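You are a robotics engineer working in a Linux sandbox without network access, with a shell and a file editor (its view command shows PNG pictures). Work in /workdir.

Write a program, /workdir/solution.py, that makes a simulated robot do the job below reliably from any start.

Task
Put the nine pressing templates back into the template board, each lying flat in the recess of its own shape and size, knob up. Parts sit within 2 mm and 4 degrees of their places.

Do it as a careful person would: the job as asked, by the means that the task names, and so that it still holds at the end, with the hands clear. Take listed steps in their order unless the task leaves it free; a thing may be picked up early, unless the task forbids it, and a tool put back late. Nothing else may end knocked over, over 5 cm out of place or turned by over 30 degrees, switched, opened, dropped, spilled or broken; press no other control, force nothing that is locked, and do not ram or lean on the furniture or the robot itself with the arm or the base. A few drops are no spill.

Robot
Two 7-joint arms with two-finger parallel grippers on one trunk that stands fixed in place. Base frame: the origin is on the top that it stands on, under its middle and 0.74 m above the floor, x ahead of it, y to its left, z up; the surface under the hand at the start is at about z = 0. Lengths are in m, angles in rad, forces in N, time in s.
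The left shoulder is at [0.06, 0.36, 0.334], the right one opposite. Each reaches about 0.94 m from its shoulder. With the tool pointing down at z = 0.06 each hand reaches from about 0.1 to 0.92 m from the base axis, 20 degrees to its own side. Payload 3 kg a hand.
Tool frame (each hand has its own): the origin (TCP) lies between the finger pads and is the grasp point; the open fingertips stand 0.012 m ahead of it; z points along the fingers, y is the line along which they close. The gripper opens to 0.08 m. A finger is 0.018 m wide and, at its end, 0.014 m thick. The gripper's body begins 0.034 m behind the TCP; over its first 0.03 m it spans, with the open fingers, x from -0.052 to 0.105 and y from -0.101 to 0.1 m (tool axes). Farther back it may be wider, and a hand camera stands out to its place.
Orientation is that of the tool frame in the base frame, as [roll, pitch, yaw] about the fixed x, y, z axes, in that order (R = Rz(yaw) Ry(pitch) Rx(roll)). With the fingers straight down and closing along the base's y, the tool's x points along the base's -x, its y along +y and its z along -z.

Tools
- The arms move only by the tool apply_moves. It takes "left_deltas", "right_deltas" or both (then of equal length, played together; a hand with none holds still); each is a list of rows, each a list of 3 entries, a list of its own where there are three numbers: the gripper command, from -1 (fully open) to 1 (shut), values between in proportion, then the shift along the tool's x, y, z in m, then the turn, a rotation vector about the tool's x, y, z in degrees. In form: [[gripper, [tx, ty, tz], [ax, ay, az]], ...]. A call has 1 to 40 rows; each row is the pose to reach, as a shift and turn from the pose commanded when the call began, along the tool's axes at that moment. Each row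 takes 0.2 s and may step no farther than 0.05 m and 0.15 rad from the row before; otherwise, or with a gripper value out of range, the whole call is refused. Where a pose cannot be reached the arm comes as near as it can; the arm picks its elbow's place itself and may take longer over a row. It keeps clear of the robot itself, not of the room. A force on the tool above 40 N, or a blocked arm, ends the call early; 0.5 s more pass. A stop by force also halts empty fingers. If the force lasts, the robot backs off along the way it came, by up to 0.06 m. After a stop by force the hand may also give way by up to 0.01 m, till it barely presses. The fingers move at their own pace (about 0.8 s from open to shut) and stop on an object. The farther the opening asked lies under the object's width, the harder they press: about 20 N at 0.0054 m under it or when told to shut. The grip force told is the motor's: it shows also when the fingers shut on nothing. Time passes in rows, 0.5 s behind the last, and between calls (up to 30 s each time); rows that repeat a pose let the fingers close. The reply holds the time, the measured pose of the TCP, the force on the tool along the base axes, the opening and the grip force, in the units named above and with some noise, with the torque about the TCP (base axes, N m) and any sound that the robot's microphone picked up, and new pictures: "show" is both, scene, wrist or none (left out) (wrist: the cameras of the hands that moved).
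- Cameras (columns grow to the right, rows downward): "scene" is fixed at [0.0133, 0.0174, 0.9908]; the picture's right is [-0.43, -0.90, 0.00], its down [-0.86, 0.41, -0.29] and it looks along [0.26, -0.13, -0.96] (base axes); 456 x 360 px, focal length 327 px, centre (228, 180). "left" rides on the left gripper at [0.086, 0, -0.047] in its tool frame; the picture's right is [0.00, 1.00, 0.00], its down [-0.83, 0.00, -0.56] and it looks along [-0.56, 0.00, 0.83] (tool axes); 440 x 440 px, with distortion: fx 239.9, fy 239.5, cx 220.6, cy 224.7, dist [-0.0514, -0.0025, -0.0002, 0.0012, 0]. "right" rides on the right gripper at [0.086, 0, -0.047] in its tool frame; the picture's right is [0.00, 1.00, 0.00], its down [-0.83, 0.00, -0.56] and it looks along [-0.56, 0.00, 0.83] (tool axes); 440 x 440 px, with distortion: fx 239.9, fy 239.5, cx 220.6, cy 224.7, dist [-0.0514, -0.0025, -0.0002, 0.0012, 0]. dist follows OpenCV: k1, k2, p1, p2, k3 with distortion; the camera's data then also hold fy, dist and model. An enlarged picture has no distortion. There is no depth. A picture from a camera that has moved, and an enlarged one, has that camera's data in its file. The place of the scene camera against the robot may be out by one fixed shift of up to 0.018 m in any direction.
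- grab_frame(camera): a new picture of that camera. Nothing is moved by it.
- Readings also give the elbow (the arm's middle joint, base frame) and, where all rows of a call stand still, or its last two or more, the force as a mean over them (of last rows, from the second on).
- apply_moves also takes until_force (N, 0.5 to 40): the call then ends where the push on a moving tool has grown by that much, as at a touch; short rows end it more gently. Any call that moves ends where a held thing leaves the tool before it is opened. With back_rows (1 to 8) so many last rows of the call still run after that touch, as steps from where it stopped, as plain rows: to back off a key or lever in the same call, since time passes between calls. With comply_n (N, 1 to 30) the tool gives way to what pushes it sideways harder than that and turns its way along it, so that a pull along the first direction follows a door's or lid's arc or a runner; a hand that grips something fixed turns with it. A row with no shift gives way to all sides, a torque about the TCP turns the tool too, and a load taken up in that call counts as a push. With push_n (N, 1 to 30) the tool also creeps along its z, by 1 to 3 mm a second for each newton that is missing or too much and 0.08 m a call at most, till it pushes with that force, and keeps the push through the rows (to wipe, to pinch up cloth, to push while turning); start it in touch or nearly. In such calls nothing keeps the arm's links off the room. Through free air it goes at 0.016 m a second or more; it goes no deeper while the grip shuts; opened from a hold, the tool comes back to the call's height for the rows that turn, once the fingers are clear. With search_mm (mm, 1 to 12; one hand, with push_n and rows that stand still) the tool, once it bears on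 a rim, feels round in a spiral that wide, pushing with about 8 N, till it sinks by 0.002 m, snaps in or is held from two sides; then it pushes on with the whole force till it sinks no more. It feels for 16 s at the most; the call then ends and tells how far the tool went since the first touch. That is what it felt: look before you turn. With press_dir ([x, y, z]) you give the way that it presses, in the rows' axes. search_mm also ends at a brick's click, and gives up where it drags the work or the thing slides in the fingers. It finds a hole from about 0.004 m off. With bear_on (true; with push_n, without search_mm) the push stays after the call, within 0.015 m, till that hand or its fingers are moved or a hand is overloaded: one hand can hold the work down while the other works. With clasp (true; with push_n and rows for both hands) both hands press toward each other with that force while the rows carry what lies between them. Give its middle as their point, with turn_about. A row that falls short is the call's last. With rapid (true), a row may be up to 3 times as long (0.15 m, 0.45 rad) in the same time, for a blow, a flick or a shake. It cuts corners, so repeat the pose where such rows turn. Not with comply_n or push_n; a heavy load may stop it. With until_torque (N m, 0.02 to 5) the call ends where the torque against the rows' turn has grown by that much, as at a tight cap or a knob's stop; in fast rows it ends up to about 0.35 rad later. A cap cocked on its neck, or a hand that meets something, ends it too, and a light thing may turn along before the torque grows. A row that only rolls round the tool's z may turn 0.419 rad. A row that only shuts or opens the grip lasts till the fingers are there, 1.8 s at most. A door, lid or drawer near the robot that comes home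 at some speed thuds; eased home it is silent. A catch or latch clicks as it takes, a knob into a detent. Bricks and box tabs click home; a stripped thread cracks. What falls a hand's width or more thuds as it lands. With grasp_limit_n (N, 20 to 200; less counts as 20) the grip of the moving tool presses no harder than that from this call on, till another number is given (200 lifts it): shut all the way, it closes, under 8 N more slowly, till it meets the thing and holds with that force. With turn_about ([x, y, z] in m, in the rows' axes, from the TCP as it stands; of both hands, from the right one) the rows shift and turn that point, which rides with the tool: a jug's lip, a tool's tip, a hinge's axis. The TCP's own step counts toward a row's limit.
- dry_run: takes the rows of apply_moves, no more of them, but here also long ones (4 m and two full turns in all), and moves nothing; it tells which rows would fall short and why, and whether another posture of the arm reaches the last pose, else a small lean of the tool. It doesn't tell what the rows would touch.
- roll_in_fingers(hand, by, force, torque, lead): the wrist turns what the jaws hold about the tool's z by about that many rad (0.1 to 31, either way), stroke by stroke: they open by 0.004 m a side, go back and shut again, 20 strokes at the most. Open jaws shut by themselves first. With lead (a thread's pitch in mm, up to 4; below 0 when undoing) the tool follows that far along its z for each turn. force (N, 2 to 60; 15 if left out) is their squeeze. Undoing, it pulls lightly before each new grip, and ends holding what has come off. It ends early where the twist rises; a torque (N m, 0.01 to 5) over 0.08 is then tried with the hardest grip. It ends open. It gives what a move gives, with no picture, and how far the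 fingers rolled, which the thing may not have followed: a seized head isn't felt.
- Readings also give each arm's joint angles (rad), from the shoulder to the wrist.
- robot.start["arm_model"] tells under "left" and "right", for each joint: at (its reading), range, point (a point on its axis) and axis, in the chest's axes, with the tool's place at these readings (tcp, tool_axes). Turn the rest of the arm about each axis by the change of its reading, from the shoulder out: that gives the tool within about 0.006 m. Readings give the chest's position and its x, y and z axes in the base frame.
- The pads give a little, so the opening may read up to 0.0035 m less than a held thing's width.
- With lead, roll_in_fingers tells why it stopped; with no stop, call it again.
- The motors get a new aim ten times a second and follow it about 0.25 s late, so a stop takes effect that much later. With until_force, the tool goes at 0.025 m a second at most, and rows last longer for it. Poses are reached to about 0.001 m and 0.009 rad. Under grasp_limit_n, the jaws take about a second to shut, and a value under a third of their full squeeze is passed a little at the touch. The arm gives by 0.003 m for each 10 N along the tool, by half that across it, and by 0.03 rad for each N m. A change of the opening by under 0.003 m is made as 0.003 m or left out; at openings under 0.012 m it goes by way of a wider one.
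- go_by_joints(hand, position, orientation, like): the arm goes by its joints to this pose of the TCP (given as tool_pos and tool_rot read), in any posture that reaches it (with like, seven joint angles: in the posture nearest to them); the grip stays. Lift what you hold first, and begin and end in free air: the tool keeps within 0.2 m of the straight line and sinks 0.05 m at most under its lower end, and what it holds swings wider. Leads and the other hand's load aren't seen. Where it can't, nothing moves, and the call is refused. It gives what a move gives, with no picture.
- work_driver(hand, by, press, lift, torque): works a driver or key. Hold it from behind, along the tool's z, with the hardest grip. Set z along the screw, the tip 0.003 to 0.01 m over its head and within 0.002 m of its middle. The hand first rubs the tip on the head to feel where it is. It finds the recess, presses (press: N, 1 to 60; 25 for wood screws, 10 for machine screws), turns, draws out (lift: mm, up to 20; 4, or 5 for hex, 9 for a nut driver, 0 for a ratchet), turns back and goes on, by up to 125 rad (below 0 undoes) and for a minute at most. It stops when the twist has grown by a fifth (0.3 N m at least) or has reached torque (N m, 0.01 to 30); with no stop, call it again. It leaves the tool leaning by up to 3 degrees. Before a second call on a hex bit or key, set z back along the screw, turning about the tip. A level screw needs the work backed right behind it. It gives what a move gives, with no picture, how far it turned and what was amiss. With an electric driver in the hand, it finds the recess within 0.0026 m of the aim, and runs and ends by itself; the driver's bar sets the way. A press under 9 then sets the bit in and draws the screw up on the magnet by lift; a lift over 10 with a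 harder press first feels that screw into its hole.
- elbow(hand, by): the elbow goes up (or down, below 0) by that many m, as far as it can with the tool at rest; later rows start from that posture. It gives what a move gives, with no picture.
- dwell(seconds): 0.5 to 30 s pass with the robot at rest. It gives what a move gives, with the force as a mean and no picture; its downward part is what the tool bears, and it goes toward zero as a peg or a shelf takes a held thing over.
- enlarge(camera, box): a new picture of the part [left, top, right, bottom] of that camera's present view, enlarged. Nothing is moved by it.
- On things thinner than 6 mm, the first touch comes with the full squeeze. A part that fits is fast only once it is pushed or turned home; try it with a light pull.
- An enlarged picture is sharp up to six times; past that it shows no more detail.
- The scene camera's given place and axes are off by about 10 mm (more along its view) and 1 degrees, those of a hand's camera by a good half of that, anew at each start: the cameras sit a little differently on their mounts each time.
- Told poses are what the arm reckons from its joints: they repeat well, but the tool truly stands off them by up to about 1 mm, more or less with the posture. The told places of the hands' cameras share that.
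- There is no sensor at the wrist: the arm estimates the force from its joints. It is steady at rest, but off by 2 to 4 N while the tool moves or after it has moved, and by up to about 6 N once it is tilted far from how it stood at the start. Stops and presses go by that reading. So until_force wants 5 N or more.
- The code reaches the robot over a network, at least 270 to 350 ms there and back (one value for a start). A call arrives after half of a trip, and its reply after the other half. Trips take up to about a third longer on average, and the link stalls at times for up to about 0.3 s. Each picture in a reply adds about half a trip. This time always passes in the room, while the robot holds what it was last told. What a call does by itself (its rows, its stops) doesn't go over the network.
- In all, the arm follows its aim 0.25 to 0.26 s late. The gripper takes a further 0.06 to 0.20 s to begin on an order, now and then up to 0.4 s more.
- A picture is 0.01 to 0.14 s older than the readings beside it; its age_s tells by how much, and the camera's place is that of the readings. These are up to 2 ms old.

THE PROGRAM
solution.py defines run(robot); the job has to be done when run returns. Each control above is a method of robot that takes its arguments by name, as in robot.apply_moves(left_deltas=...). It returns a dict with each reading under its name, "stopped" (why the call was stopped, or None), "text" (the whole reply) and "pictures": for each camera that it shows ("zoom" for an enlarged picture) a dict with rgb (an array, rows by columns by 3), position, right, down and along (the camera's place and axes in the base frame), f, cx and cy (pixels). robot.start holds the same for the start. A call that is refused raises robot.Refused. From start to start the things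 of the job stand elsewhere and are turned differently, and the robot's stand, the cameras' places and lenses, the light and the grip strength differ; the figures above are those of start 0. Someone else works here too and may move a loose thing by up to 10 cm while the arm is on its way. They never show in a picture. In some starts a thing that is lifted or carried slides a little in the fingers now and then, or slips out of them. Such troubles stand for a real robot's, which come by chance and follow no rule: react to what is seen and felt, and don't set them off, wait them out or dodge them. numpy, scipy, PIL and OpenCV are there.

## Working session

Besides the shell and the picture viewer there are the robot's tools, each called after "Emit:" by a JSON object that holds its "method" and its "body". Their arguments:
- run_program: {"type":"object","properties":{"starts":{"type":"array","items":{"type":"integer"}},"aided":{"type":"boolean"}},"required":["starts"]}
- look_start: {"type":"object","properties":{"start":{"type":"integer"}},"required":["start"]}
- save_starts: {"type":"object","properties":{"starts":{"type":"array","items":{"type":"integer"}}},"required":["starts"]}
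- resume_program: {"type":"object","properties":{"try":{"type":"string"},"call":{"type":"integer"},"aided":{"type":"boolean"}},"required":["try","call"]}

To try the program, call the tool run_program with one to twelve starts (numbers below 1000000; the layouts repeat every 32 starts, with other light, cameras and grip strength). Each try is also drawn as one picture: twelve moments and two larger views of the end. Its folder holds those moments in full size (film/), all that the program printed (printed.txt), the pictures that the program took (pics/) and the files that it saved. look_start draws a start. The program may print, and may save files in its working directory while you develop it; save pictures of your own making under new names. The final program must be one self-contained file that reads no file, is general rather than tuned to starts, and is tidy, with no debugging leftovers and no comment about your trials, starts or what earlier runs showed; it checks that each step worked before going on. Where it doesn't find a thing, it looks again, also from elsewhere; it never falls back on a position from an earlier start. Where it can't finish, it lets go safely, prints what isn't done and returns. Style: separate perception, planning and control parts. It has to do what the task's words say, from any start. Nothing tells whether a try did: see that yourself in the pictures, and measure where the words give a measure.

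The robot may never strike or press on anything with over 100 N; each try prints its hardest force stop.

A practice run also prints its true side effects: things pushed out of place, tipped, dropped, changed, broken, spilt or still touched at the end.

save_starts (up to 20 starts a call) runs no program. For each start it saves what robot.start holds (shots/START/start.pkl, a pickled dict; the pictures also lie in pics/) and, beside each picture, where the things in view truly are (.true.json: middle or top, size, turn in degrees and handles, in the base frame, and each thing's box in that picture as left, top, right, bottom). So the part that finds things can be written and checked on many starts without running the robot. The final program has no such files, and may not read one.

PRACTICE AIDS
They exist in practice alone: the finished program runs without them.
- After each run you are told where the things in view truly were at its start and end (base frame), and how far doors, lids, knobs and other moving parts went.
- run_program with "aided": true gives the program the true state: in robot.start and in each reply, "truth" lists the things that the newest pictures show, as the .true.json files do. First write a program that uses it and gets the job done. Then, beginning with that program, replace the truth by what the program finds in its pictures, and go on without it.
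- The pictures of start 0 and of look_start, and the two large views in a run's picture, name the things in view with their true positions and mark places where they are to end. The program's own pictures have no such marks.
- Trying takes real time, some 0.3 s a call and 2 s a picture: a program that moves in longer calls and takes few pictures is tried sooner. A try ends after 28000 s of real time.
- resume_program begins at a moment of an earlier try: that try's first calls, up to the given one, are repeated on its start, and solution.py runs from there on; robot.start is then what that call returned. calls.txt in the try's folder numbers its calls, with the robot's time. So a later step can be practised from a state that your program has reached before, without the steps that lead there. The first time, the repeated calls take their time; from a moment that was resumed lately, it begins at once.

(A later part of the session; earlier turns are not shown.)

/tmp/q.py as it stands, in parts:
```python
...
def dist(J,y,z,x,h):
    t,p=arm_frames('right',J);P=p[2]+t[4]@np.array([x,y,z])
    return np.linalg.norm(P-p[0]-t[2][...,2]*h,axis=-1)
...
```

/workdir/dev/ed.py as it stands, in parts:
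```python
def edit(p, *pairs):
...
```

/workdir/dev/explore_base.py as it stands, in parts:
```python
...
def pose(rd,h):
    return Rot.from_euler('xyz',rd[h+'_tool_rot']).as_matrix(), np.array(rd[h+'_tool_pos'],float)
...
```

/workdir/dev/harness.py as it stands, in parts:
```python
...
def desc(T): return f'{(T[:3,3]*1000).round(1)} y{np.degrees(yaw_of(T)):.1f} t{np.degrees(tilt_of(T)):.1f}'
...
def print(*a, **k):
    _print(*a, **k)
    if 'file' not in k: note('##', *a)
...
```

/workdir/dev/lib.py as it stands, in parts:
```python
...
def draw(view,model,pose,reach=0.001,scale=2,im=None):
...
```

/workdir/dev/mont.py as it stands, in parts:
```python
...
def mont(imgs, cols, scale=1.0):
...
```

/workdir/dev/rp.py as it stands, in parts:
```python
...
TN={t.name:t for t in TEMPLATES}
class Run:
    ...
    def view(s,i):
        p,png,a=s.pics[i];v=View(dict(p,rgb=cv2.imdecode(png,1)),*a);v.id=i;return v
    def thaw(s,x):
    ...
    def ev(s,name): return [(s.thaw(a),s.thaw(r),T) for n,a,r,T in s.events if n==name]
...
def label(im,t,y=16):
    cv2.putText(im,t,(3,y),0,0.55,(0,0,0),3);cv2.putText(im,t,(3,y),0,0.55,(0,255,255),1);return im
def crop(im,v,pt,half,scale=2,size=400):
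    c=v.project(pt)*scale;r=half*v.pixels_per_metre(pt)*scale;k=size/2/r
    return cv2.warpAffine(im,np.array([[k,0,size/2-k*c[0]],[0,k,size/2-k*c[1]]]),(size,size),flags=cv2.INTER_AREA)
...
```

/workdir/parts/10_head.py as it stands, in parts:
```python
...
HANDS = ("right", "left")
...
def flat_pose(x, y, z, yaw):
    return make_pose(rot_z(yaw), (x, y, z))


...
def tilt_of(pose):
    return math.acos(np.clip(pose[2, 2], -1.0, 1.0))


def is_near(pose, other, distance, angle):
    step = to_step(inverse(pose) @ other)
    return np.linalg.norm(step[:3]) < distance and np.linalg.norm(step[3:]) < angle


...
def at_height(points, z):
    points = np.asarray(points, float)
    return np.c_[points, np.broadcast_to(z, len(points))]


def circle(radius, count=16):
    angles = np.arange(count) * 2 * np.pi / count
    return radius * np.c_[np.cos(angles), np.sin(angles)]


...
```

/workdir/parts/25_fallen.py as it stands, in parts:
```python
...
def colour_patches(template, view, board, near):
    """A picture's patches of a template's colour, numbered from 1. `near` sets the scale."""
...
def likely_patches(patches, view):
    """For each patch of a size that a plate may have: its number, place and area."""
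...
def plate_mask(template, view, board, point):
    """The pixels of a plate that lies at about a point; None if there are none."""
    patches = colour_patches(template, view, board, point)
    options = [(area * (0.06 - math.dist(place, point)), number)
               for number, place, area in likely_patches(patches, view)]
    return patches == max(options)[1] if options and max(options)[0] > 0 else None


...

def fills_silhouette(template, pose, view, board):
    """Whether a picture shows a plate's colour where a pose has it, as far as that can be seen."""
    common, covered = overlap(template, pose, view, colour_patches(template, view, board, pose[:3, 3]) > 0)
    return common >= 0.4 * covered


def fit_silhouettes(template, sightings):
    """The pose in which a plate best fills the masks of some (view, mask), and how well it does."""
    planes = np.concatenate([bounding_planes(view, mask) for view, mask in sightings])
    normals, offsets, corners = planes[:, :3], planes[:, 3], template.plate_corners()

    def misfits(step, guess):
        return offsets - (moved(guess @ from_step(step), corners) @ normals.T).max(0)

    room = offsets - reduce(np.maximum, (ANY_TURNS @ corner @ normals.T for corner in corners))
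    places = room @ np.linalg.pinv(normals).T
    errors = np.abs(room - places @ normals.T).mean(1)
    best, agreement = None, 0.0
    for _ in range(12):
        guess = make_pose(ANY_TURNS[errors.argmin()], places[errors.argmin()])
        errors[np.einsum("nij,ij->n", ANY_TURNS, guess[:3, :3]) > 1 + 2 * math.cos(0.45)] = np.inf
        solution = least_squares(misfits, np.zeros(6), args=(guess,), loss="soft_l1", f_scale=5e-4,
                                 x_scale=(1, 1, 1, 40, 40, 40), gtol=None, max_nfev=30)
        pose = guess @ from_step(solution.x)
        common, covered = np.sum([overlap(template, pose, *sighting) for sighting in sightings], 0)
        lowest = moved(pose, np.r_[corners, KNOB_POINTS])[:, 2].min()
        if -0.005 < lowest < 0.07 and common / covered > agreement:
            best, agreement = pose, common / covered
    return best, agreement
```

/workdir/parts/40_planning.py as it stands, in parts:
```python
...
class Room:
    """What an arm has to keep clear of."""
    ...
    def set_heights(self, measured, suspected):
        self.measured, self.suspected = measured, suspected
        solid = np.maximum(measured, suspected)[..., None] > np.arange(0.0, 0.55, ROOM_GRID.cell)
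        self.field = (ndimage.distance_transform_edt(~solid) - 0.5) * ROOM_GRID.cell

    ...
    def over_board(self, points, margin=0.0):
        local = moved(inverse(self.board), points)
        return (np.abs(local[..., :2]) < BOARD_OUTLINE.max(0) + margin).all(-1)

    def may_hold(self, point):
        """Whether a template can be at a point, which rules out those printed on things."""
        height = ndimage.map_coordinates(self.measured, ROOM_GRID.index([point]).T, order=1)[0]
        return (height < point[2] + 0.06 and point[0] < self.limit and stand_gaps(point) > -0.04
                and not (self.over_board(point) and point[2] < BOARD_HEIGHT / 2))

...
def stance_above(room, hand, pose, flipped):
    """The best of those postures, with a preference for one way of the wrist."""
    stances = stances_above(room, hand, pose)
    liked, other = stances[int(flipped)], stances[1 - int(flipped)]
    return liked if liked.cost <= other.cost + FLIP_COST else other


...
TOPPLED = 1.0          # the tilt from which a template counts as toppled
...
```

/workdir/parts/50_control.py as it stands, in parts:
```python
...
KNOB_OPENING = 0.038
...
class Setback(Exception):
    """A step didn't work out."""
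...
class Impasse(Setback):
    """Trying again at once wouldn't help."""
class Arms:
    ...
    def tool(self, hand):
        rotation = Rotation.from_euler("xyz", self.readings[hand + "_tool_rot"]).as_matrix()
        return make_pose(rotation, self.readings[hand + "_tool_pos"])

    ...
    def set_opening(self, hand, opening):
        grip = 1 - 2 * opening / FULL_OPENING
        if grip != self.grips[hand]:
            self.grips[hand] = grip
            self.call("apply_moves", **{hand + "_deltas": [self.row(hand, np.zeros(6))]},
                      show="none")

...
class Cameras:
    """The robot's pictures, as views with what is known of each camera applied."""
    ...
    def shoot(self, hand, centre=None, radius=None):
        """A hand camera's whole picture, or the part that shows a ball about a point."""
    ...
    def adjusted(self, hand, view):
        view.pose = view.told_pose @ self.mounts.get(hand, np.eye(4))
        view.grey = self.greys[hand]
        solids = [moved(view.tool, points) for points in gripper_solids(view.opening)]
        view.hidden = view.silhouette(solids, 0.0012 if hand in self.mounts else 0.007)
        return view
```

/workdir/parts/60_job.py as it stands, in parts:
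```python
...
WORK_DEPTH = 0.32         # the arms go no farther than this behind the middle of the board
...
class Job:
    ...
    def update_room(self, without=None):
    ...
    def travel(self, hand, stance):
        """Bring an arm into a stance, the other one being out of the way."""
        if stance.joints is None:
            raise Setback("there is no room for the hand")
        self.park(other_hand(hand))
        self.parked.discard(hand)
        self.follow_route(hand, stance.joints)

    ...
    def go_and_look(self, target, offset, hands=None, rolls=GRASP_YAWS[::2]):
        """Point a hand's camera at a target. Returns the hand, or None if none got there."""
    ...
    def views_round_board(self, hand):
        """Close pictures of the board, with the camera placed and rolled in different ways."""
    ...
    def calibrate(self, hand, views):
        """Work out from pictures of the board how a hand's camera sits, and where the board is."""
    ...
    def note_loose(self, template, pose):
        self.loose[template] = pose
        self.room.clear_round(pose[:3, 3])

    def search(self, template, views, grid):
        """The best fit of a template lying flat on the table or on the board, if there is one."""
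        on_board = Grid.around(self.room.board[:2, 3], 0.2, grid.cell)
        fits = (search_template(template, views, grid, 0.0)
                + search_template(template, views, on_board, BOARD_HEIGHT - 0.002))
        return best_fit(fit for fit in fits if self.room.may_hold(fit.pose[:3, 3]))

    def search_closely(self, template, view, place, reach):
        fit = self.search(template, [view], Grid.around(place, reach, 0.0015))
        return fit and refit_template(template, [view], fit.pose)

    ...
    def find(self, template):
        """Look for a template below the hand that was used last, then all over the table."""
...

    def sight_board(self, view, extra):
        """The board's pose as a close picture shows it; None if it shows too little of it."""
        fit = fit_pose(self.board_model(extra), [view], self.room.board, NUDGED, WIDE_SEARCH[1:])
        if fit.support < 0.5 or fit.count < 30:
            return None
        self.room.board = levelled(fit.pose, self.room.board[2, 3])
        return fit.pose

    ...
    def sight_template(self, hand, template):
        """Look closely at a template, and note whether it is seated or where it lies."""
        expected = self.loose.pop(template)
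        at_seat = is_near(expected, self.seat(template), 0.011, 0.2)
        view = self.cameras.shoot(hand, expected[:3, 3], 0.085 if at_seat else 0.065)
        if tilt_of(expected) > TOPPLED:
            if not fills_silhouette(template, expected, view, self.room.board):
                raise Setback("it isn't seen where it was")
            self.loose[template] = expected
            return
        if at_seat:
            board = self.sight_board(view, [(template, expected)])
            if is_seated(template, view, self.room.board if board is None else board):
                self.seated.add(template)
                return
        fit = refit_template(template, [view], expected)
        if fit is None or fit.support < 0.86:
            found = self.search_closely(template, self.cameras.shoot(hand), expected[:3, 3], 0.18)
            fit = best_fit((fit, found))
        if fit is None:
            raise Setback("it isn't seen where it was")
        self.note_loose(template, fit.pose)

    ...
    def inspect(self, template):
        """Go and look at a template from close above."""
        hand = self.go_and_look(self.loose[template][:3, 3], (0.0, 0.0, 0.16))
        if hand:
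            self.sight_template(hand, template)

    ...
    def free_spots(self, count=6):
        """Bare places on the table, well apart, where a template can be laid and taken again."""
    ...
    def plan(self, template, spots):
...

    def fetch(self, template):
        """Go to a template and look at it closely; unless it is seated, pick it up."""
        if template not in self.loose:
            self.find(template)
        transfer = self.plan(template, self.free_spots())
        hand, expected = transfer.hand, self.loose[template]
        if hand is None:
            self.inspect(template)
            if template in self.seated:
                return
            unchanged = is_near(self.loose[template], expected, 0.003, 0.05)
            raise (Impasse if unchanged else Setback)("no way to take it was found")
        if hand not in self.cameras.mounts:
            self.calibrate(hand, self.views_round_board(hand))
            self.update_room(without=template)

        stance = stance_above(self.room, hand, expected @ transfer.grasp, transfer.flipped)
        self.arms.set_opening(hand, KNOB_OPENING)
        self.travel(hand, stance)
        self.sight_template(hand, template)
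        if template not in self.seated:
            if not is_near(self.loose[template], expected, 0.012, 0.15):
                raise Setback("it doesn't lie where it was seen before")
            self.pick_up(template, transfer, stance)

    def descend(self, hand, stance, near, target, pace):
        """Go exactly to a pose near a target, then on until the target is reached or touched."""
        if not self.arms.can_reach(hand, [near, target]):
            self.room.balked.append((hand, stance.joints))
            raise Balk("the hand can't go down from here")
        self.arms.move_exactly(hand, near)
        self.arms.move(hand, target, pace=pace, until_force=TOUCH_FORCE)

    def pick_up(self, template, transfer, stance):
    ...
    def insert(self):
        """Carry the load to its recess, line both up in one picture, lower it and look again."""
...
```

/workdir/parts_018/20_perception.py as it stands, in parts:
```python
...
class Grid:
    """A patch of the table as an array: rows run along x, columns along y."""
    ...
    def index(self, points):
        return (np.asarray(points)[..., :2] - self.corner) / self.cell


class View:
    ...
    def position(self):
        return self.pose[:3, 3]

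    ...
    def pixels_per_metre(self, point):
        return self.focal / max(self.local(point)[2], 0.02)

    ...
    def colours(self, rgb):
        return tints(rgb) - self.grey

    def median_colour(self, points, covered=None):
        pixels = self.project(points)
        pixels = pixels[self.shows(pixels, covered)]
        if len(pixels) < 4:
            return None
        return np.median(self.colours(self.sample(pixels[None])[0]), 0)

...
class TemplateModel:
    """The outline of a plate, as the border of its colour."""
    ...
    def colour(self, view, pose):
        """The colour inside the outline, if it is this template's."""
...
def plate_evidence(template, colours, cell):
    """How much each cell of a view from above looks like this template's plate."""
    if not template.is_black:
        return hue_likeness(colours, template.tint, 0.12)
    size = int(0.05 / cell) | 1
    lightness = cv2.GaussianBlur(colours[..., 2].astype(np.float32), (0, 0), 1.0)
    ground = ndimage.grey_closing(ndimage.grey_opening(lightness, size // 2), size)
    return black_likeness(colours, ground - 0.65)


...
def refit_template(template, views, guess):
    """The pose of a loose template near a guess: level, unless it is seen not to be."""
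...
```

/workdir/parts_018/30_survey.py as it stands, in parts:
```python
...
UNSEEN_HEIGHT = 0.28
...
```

```bash
cd /workdir; python3 - <<'EOF'
import sys; sys.path.insert(0,'dev')
from ed import edit
edit('parts/25_fallen.py',(('def fills_silhouette(','def fit_silhouettes('),''))
edit('parts/60_job.py',
('''        if tilt_of(expected) > TOPPLED:
            if not fills_silhouette(template, expected, view, self.room.board):
                raise Setback("it isn't seen where it was")
            self.loose[template] = expected
            return
''',''),
(('    def fetch(self, template):','    def descend('),'''    def fetch(self, template):
        """Go to a template and look at it closely; unless it is seated, pick it up."""
        if template not in self.loose or tilt_of(self.loose[template]) > TOPPLED:
            self.loose.pop(template, None)
            self.find(template)
        transfer = self.plan(template, self.free_spots())
        hand, expected = transfer.hand, self.loose[template]
        upright = tilt_of(expected) < TOPPLED
        if hand is None:
            if upright:
                self.inspect(template)
            if template in self.seated:
                return
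            unchanged = is_near(self.loose[template], expected, 0.003, 0.05)
            raise (Impasse if unchanged else Setback)("no way to take it was found")
        if hand not in self.cameras.mounts:
            self.calibrate(hand, self.views_round_board(hand))
            self.update_room(without=template)

        stance = stance_above(self.room, hand, expected @ transfer.grasp, transfer.flipped)
        self.arms.set_opening(hand, KNOB_OPENING)
        self.travel(hand, stance)
        if upright:
            self.sight_template(hand, template)
        if template not in self.seated:
            if not is_near(self.loose[template], expected, 0.012, 0.15):
                raise Setback("it doesn't lie where it was seen before")
            self.pick_up(template, transfer, stance)

'''))
EOF
sh dev/build.sh; cat dev/lib.py | head -40; cat dev/t8.py dev/x_common.py dev/xb.sh; grep -n "cuff" runs/018_start24/notes.txt | cut -c1-260 | head -60
```

```text
2456 solution.py
import glob,pickle,sys,cv2,numpy as np
sys.path.insert(0,'/workdir/dev')
from mont import mont
for _f in sorted(glob.glob('/workdir/parts/*.py')):
    exec(compile(open(_f).read(),_f,'exec'))
np.set_printoptions(precision=2,suppress=True,linewidth=200)
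def draw(view,model,pose,reach=0.001,scale=2,im=None):
    if im is None:
        im=np.clip(view.rgb[...,::-1],0,255).astype(np.uint8).copy(); im[view.hidden>0]//=2
        im=cv2.resize(im,None,fx=scale,fy=scale,interpolation=cv2.INTER_CUBIC)
    P,A,E=measure_outline(model,view,pose,reach)
    if len(P):
      U=view.project(moved(pose,P))
      for u,e in zip(U,E):
        ok=np.linalg.norm(u-e)<max(1,0.0005*view.pixels_per_metre(pose[:3,3]))
        cv2.circle(im,tuple(((u+.5)*scale-.5).round().astype(int)),1,(0,255,0) if ok else (0,0,255),-1)
    return im
def desc(T): return f'{(T[:3,3]*1000).round(2)} yaw {np.degrees(yaw_of(T)):.2f} tilt {np.degrees(tilt_of(T)):.2f}'
from lib import *
from layouts import things
import time
def truth_room(i):
    T=things(i);P=ROOM_GRID.points();H=np.zeros(ROOM_GRID.shape)
    for n,t in T.items():
        if n.endswith(' template') or n=='template board': continue
        loc=(P-t['centre'][:2])@rot_z(np.radians(t['yaw']))[:2,:2];s=np.array(t['size'])
        ins=(np.abs(loc)<s[:2]/2+0.005).all(-1);top=t['foot_top_z'][1]
        h=np.clip((loc[...,1]+s[1]/2+0.005)*1.43,0,top) if 'leaflet' in n else top
        H=np.maximum(H,ins*h)
    r=Room();r.set_heights(H,0*H);b=T['template board'];r.limit=b['centre'][0]+WORK_DEPTH;r.board=flat_pose(*b['centre'][:2],0.019,np.radians(b['yaw']))
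    s=pickle.load(open(f'shots/{i}/start.pkl','rb'));r.joints={h:np.array(s[h+'_joint angles']) for h in HANDS}
    r.resting=dict(r.joints)
    for h in HANDS: r.resting[h]=r.joints[h]=parking_stance(r,h).joints
    poses={t:flat_pose(*T[t.name+' template']['centre'][:2],0,np.radians(T[t.name+' template']['yaw'])) for t in TEMPLATES if t.name+' template' in T}
    return r,poses
if __name__=='__main__':
  for i in map(int,sys.argv[1:]):
    r,poses=truth_room(i);print('start',i,r.board[:2,3],len(poses))
    for t,p in poses.items():
        t0=time.time();r.knobs=np.array([moved(q,(0,0,0.016)) for u,q in poses.items() if u is not t])
        spots=[flat_pose(*q[:2,3],0,0) for u,q in poses.items() if u is not t]
        keep=r.knobs;tr=plan_transfer(r,p,r.board@t.seat,[]);t1=time.time()
        if tr.hand is None:
            r.knobs=keep[:0];tr=plan_transfer(r,p,r.board@t.seat,spots)
        if tr.hand is None: print('  ',t.name,'NONE',p[:2,3]);continue
        a=stance_above(r,tr.hand,p@tr.grasp,tr.flipped);b=stance_above(r,tr.hand,(r.board@t.seat if tr.spot is None else tr.spot)@tr.grasp,tr.flipped);fl=is_flipped(a.joints)!=is_flipped(b.joints)
        home=r.joints[tr.hand];r1=plan_route(r,tr.hand,a.joints,NO_SPHERES,[]);r.joints[tr.hand]=a.joints;L=load_spheres(t,inverse(tr.grasp));r2=plan_route(r,tr.hand,b.joints,L,[]);r3=plan_route(r,tr.hand,b.joints,L,[(np.ones(7)*9,)*2]*3);r.joints[tr.hand]=home
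        if tr.cost>5.5 or fl or not r1 or not r2 or not r3: print('  ',t.name[:8].ljust(8),p[:2,3],f'{tr.cost:.1f}',tr.hand,'lean',round(np.pi-tilt_of(tr.grasp),2),'SPOT' if tr.spot is not None else '','FLIP'*int(fl),a.joints,r.gaps(tr.hand,a.joints[None])[0]*100,r1 and len(r1),r2 and len(r2),r3 and len(r3),f'{t1-t0:.1f} {time.time()-t1:.1f}')
def truth_setup(job, robot):
    T = dict(STATE['truth']); T.update({t['name']: t for t in robot.start['truth']})
    b = T['template board']; job.room.board = flat_pose(*b['centre'][:2], 0.019, np.radians(b['yaw']))
    P = ROOM_GRID.points(); H = np.clip((P[..., 0] - b['centre'][0] - 0.125) * 1.43, 0, 0.28)
    H = np.maximum(H, 0.09 * ((np.abs(P[..., 1] - b['centre'][1]) > 0.32) & (P[..., 0] > 0.25)))
    job.room.set_heights(H)
    return T
#!/bin/sh
cd /workdir; cat parts/*.py dev/harness.py dev/x_common.py "$1" > solution.py; python3 -c "import ast;ast.parse(open('solution.py').read())"
9:[111s c70 p21] search cuff [ 300.9 -360.3   -0.9] y67.3 t0.3 0.94 (3.2s)
209:[1151s c660 p134] plan cuff 1.8 left flip 0 lean 0.00 spot None (3.4s)
210:[1168s c666 p135] refit_template cuff sup 1.00 n115 [ 301.3 -360.5    0.7] y67.5 t0.0 TRUE [ 301. -360.   12.] y67.0 t0 (0.0s)
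211:[1182s c676 p136] fit_grip cuff sup 0.97 n85 change [-0.2  0.3 -0. ] [-0.   0.   0.1] w0.0144 (0.0s)
212:[1187s c678 p136] TEST DROP cuff [345.9  50.  151.4] y151.7 t56.3
213:[1190s c680 p136] ## cuff: test drop
214:[1190s c680 p136] ## cuff: it has left the fingers
215:[1194s c683 p137] search cuff None None (3.4s)
216:[1194s c683 p137] clues cuff [[0.377, 0.005, 0.019], [0.434, 0.007, 0.019], [0.532, -0.095, 0.019], [0.404, 0.363, 0.019], [0.058, 0.017, 0.019], [0.23, -0.219, 0.019]] TRUE [314.  24.  12.] y-176.0 t0 (3.5s)
217:[1201s c686 p138] search cuff [318.4  21.6  15.7] y-175.6 t0.1 0.63 (1.9s)
218:[1201s c686 p138] refit_template cuff None (0.0s)
219:[1217s c695 p141] fit_silhouettes cuff 4 views 0.19 [353.3   0.6  53. ] y-5.3 t88.0 (0.2s)
220:[1217s c695 p141] examine cuff at [0.38 0.   0.02] -> None TRUE [314.  24.  12.] y-176.0 t0 (19.9s)
221:[1221s c698 p142] search cuff None None (0.6s)
222:[1236s c707 p145] fit_silhouettes cuff 2 views 0.36 [416.3   4.8  66.2] y-1.1 t86.4 (0.1s)
223:[1236s c707 p145] examine cuff at [0.43 0.01 0.02] -> None TRUE [314.  24.  12.] y-176.0 t0 (18.2s)
224:[1240s c710 p146] search cuff None None (1.0s)
225:[1259s c720 p149] fit_silhouettes cuff 2 views 0.11 [522.4 -86.4  42.2] y85.9 t116.8 (0.3s)
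226:[1259s c720 p149] examine cuff at [ 0.53 -0.1   0.02] -> None TRUE [314.  24.  12.] y-176.0 t0 (25.0s)
227:[1266s c724 p150] search cuff None None (2.9s)
228:[1266s c724 p150] clues cuff [[0.331, 0.04, 0.019], [0.414, 0.01, 0.019], [0.404, 0.373, 0.019], [0.271, 0.448, 0.019], [0.555, 0.316, 0.019]] TRUE [314.  24.  12.] y-176.0 t0 (3.0s)
229:[1275s c728 p151] search cuff [316.   24.4  11.2] y-176.0 t0.4 0.57 (1.3s)
230:[1275s c728 p151] refit_template cuff sup 0.58 n76 [315.5  24.5   9. ] y-176.0 t0.0 TRUE [314.  24.  12.] y-176.0 t0 (0.0s)
231:[1290s c737 p154] fit_silhouettes cuff 3 views 0.48 [310.4  19.6  21.4] y-7.9 t151.6 (0.2s)
232:[1290s c737 p154] examine cuff at [0.33 0.04 0.02] -> None TRUE [314.  24.  12.] y-176.0 t0 (23.3s)
233:[1294s c740 p155] search cuff None None (0.0s)
234:[1310s c749 p158] fit_silhouettes cuff 3 views 0.12 [419.4 379.5  28.1] y6.5 t127.2 (0.1s)
235:[1310s c749 p158] examine cuff at [0.4  0.37 0.02] -> None TRUE [314.  24.  12.] y-176.0 t0 (21.0s)
236:[1315s c752 p159] search cuff None None (2.9s)
237:[1315s c752 p159] clues cuff [[0.298, 0.037, 0.019], [0.406, 0.371, 0.019], [0.438, 0.457, 0.019], [0.434, 0.49, 0.019], [0.278, 0.444, 0.019]] TRUE [314.  24.  12.] y-176.0 t0 (3.0s)
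238:[1323s c755 p160] search cuff [313.5  24.3   1.3] y-175.7 t0.7 0.74 (0.4s)
239:[1323s c755 p160] refit_template cuff sup 0.73 n95 [313.5  24.3   0.5] y-175.6 t0.0 TRUE [314.  24.  12.] y-176.0 t0 (0.0s)
240:[1337s c764 p163] fit_silhouettes cuff 4 views 0.71 [313.5  24.8  -0.1] y-174.9 t2.1 (0.1s)
241:[1337s c764 p163] examine cuff at [0.3  0.04 0.02] -> [313.5  24.3   0.5] y-175.6 t0.0 TRUE [314.  24.  12.] y-176.0 t0 (23.1s)
242:[1337s c764 p163] plan cuff 0.3 right flip 0 lean 0.00 spot None (0.4s)
243:[1351s c771 p164] refit_template cuff sup 0.60 n69 [313.4  25.4   1.1] y-173.3 t0.0 TRUE [314.  24.  12.] y-176.0 t0 (0.1s)
244:[1353s c773 p165] search cuff None None (3.4s)
245:[1367s c780 p166] fit_grip cuff sup 0.98 n84 change [ 0.5  0.6 -0.4] [ 0.5  0.1 -2.2] w0.0146 (0.0s)
246:[1377s c784 p167] fit_grip cuff sup 1.00 n85 change [-0.   0.3  0.3] [ 0.1 -0.1 -0.2] w0.0146 (0.0s)
250:[1392s c794 p168] is_seated cuff True sup 0.82 n94 [-0.1  0.4  0.2] [0. 0. 0.] tilt 0.2 TRUE [322. -49.  26.] y-88.0 t0 (0.1s)
251:[1392s c794 p168] ## cuff: in its recess
328:[1847s c1040 p205] fit_seated cuff sup 0.76 n173 [-0.1  0.8 -0.1] [-0.   0.1  0.5] TRUE [322. -49.  26.] y-88.0 t0 (0.0s)
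476:[2632s c1496 p313] fit_seated cuff sup 0.71 n184 [ 0.3  1.6 -0.1] [-0.   0.1  0. ] TRUE [322. -49.  26.] y-88.0 t0 (0.0s)
593:[3085s c1766 p370] fit_seated cuff sup 0.75 n194 [-1.   0.9  0.3] [-0.   0.   0.2] TRUE [322. -49.  26.] y-88.0 t0 (0.0s)
```

```bash
cd /workdir/dev; cat e28.py | head -30; cat > e30.py <<'EOF'
from rp import *
R=Run('18_24')
(_,_,T0),=[(a,r,T) for n,a,r,T in R.events if n=='survey']
a=[a for n,a,r,T in R.events if n=='survey'][0]
loose,board,bare,grid,mounts,greys=R.thaw(a)
cams=Cameras(None);cams.mounts=dict(mounts);cams.greys=dict(greys)
for (s,),r,T in R.ev('calibrate_mount')[2:]: cams.mounts['left']=r[0]
def getview(i):
    v=R.view(i);h='right'
    # which hand
    best=None
    for n,k,r in R.log:
        pass
    return v
hands=[k['camera'] for n,k,r in R.log if n in('enlarge','grab_frame')]
def V(i): return cams.adjusted(hands[i],R.view(i))
if __name__=='__main__':
    t=TN['cuff'];pose=flat_pose(0.3135,0.0243,0.0005,np.radians(-176));ims=[]
    for i in (137,150,151,160,161,162,163,164):
        v=V(i);m=TemplateModel(t);im=draw(v,m,pose,0.002);ims.append(label(crop(im,v,pose[:3,3],0.06,size=300),f'{i} {hands[i]}'))
        e=plate_evidence(t,v.colours(v.rgb),1/v.pixels_per_metre(pose[:3,3]))
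        ims.append(crop(cv2.cvtColor((e*255).astype(np.uint8),cv2.COLOR_GRAY2BGR),v,pose[:3,3],0.06,scale=1,size=300))
        print(i,m.colour(v,pose),v.median_colour(pose[:3,3]+at_height(circle(0.05,12),0)))
    cv2.imwrite('../view/a.png',np.vstack([np.hstack(ims[k:k+4]) for k in range(0,16,4)]))
EOF
python3 e30.py
```

```text
from rp import *
import time
def overlay(t,pose,v,m,size=400,half=0.06):
    im=np.clip(v.rgb[...,::-1],0,255).astype(np.uint8).copy();im=cv2.resize(im,None,fx=2,fy=2,interpolation=cv2.INTER_CUBIC)
    if m is not None:
        cs,_=cv2.findContours(cv2.resize(m.astype(np.uint8),None,fx=2,fy=2,interpolation=0),cv2.RETR_LIST,cv2.CHAIN_APPROX_NONE);cv2.drawContours(im,cs,-1,(0,255,255),1)
    if pose is not None:
        n=len(t.outline);P=(v.project(moved(pose,t.plate_corners()))*2+.5).round().astype(np.int32);K=(v.project(moved(pose,KNOB_POINTS))*2+.5).round().astype(np.int32)
        cv2.polylines(im,[P[:n]],True,(0,0,255));cv2.polylines(im,[P[n:],K[16:]],True,(0,255,0))
    return im
if __name__=='__main__':
    r=Run('17_12');(loose,board,bare,grid,mounts,greys),_,T=r.ev('survey')[0];cam=Cameras(None);cam.mounts=dict(mounts);cam.greys=dict(greys)
    t=TN['flap'];V={i:cam.adjusted('right',r.view(i)) for i in (86,96,97,98,110,111,112)}
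    for i,v in V.items(): print(i,v.position,[(p.round(3).tolist(),round(a*1e6)) for n,p,a in likely_patches(colour_patches(t,v,board,np.array([.35,-.6,0])),v)])
    pt=np.array([0.353,-0.614,0.019]);S=[(V[i],plate_mask(t,V[i],board,pt)) for i in (86,96,110,111)]
    t0=time.time();pose,a=fit_silhouettes(t,S);print(desc(pose),a,time.time()-t0)
    cv2.imwrite('../view/a.png',mont([crop(overlay(t,pose,v,m),v,pt,0.06) for v,m in S],4))
137 [0.06 0.11 4.66] [0.05 0.11 5.13]
150 [0.06 0.11 4.47] [0.05 0.11 5.1 ]
151 [0.06 0.1  4.24] [0.05 0.11 4.96]
160 [0.05 0.09 4.18] [0.05 0.11 5.02]
161 [0.06 0.1  4.16] [0.05 0.12 5.04]
162 [0.06 0.09 4.44] [0.05 0.1  5.12]
163 [0.06 0.09 4.53] [0.05 0.11 5.14]
164 [ 0.01 -0.01  4.18] [-0.    0.01  4.91]
```

View /workdir/view/a.png

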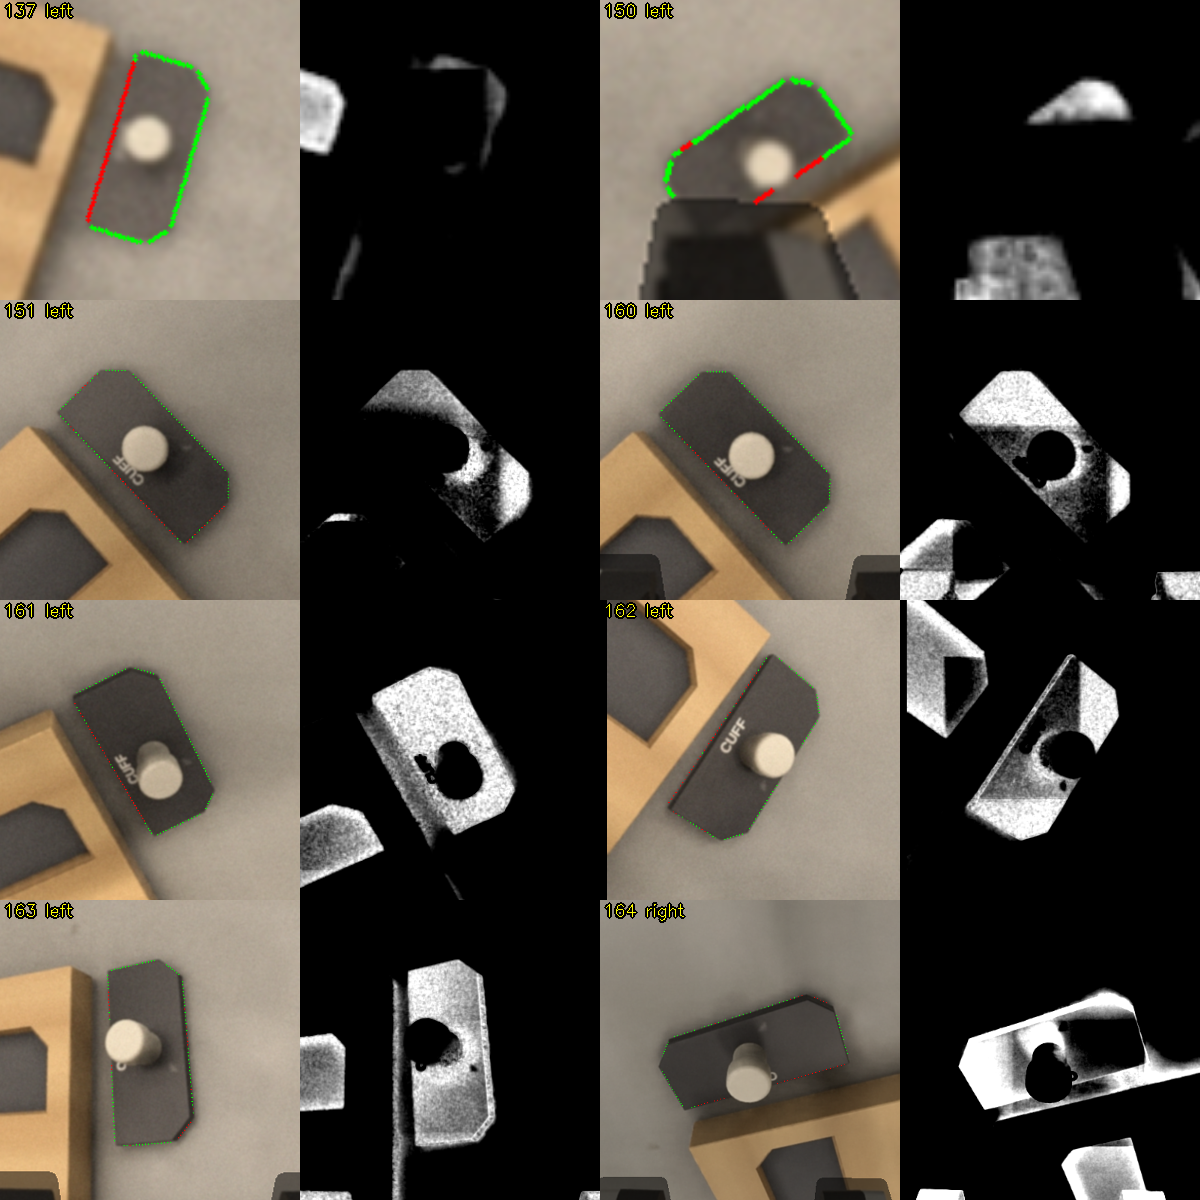

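```bash
cd /workdir; python3 - <<'EOF'
import sys; sys.path.insert(0,'dev')
from ed import edit
edit('parts/20_perception.py',
('''    ground = ndimage.grey_closing(ndimage.grey_opening(lightness, size // 2), size)
''','''    ground = ndimage.grey_opening(ndimage.grey_closing(lightness, size), size // 2)
'''))
edit('parts/60_job.py',
(('    def search_closely(','    def sight_board('),'''    def search_closely(self, template, views, place, reach):
        fit = self.search(template, views, Grid.around(place, reach, 0.0015))
        return fit and refit_template(template, views, fit.pose)

    def was_clear(self, place):
        """Whether the survey saw nothing but bare table or the board at a place."""
        around = self.table_grid.index(place[:2] + circle(0.015, 6)).T
        return self.room.over_board(place, 0.04) or ndimage.map_coordinates(self.bare, around,
                                                                            order=0).any()

    def clues(self, template, view, target):
        """Places near a target where a wide picture may show a template, the likeliest first."""
        patches = colour_patches(template, view, self.room.board, target)
        options = [(math.dist(place, target) - 150 * min(area, 0.0012) - self.was_clear(place), place)
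                   for _, place, area in likely_patches(patches, view)
                   if math.dist(place, target) < 0.35 and self.room.may_hold(place)]
        places = [place for _, place in sorted(options, key=lambda option: option[0])]
        fit = self.search(template, [view], Grid.around(target, 0.32, 0.002))
        return places if fit is None else [fit.pose[:3, 3]] + places

    def examine(self, template, place):
        """Look closely at a place, from all sides unless the template plainly lies flat there.
        Returns the template's pose, or None."""
        views, sightings = [], []
        for offset in at_height(np.r_[[(0.0, 0.0)], circle(-0.1, 3)], 0.18):
            hand = self.go_and_look(place, offset)
            if hand is None:
                continue
            views.append(self.cameras.shoot(hand, place, 0.08))
            mask = plate_mask(template, views[-1], self.room.board, place)
            if mask is not None:
                sightings.append((views[-1], mask))
            if len(views) == 1:
                flat = self.search_closely(template, views, place, 0.09)
                if flat is not None and flat.support > 0.92:
                    return flat.pose
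                if flat is None and mask is None:
                    return None
        pose, agreement = fit_silhouettes(template, sightings) if len(sightings) > 1 else (None, 0)
        if agreement > 0.75:
            return pose
        flat = self.search_closely(template, views, place, 0.09) if views else None
        if flat is not None:
            return flat.pose
        return pose if agreement > 0.6 else None

    def find(self, template):
        """Look for a template below the hand that was used last, then all over the table."""
        busy = min(HANDS, key=lambda hand: hand in self.parked)
        here = self.arms.tool(busy)[:3, 3] * (1, 1, 0)
        stations = sorted(self.stations, key=lambda station: np.linalg.norm(station - here))
        sights, examined = [(here, (0.0, 0.0, 0.3))], []
        for offset in ((0.0, 0.0, 0.36), (-0.1, 0.1, 0.3)):
            sights += [(station, offset) for station in stations]
        for target, offset in sights:
            hand = self.go_and_look(target, offset)
            places = self.clues(template, self.cameras.shoot(hand), target) if hand else []
            fresh = (place for place in places
                     if all(math.dist(place, other) > 0.03 for other in examined))
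            for place in itertools.islice(fresh, 2):
                examined.append(place)
                pose = self.examine(template, place)
                if pose is not None:
                    self.note_loose(template, pose)
                    return
        raise Impasse("it wasn't found")

'''),
('''            found = self.search_closely(template, self.cameras.shoot(hand), expected[:3, 3], 0.18)
''','''            found = self.search_closely(template, [self.cameras.shoot(hand)], expected[:3, 3], 0.18)
'''))
EOF
cd dev; cat > e31.py <<'EOF'
from rp import *
class Off(Job):
    def __init__(s,R):
        a=[a for n,a,r,T in R.events if n=='survey'][0]
        loose,board,bare,grid,mounts,greys=R.thaw(a)
        s.R=R;s.cameras=Cameras(None);s.cameras.mounts=dict(mounts);s.cameras.greys=dict(greys)
        s.hands=[k['camera'] for n,k,r in R.log if n in('enlarge','grab_frame')]
        for (ss,),r,T in R.ev('calibrate_mount'):
            h=s.hands[ss[0][0].id];s.cameras.mounts[h]=r[0];s.cameras.greys[h]=ss[-1][0].grey if h=='left' else s.cameras.greys[h]
        for (t,views,g),r,T in R.ev('refit_template'): s.cameras.greys[s.hands[views[0].id]]=views[0].grey
        s.room=Room();s.room.board=board;s.room.limit=board[0,3]+WORK_DEPTH;H=[r for n,a,r,T in R.events if n=='heights'][-1];s.room.set_heights(H*(H!=UNSEEN_HEIGHT),H)
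        s.bare,s.table_grid,s.loose,s.seated=bare,grid,dict(loose),set()
    def V(s,i): return s.cameras.adjusted(s.hands[i],s.R.view(i))
if __name__=='__main__':
    J=Off(Run('18_24'));t=TN['cuff'];pose=flat_pose(0.3135,0.0243,0.0005,np.radians(-176));ims=[];print(J.cameras.greys)
    for i in (137,150,151,159,160,161,162,163,164):
        v=J.V(i)
        if i in(137,150,159): print(i,np.round(J.clues(t,v,np.r_[v.position[:2],0]),3).tolist())
        f=J.search_closely(t,[v],pose[:3,3],0.09);print(i,f and (desc(f.pose),f.support))
        e=plate_evidence(t,v.colours(v.rgb),1/v.pixels_per_metre(pose[:3,3]))
        ims.append(crop(cv2.cvtColor((e*255).astype(np.uint8),cv2.COLOR_GRAY2BGR),v,pose[:3,3],0.12 if i in (137,150,159) else 0.06,scale=1,size=300))
    for ids in ((138,139,140,141),(151,152,153,154),(160,161,162,163)):
        vs=[J.V(i) for i in ids];f=J.search_closely(t,vs,pose[:3,3],0.09);print(ids,f and (desc(f.pose),f.support))
    cv2.imwrite('../view/a.png',mont(ims,3))
EOF
python3 e31.py
```

```text
{'right': array([0.04, 0.08, 0.  ]), 'left': array([0.05, 0.11, 0.  ])}
137 [[0.403, 0.363, 0.019], [0.06, 0.011, 0.019], [0.531, -0.03, 0.019], [0.234, 0.222, 0.019], [0.45, 0.275, 0.019], [0.532, -0.109, 0.019], [0.528, -0.181, 0.019], [0.456, 0.328, 0.019], [0.077, 0.256, 0.019], [0.23, -0.219, 0.019]]
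137 ('[314.2   25.04   4.31] yaw -175.15 tilt 0.00', 0.6461538461538462)
150 [[0.313, 0.026, -0.0], [0.231, 0.225, 0.019], [0.052, 0.26, 0.019], [0.523, 0.318, 0.019], [0.558, 0.101, 0.019], [0.529, -0.002, 0.019], [0.528, -0.039, 0.019], [0.271, 0.448, 0.019], [0.447, 0.422, 0.019]]
150 None
151 ('[315.5   24.47   8.95] yaw -175.98 tilt 0.00', 0.5769230769230769)
159 [[0.315, 0.026, 0.001], [0.325, 0.025, 0.019], [0.477, 0.012, 0.019], [0.469, 0.282, 0.019], [0.567, 0.1, 0.019], [0.574, 0.058, 0.019], [0.531, 0.31, 0.019], [0.516, -0.101, 0.019], [0.278, 0.444, 0.019], [0.437, 0.46, 0.019], [0.629, 0.456, 0.019], [0.434, 0.49, 0.019]]
159 ('[315.71  26.92   3.82] yaw -175.36 tilt 0.00', 0.7016129032258065)
160 ('[313.46  24.32   0.5 ] yaw -175.62 tilt 0.00', 0.7307692307692307)
161 ('[313.76  24.36   0.28] yaw -175.73 tilt 0.00', 0.6923076923076923)
162 ('[315.91  21.47   7.03] yaw -175.60 tilt 0.00', 0.8571428571428571)
163 ('[313.63  25.12   1.06] yaw -175.35 tilt 5.12', 0.8943089430894309)
164 ('[313.38  25.35   1.07] yaw -173.26 tilt 0.01', 0.6)
(138, 139, 140, 141) ('[313.88  24.7    0.21] yaw -175.57 tilt 2.54', 0.6432038834951457)
(151, 152, 153, 154) ('[313.5   24.35   0.95] yaw -175.65 tilt 0.01', 0.6209677419354839)
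(160, 161, 162, 163) ('[313.5   24.38   0.63] yaw -175.66 tilt 0.03', 0.6673387096774194)
```

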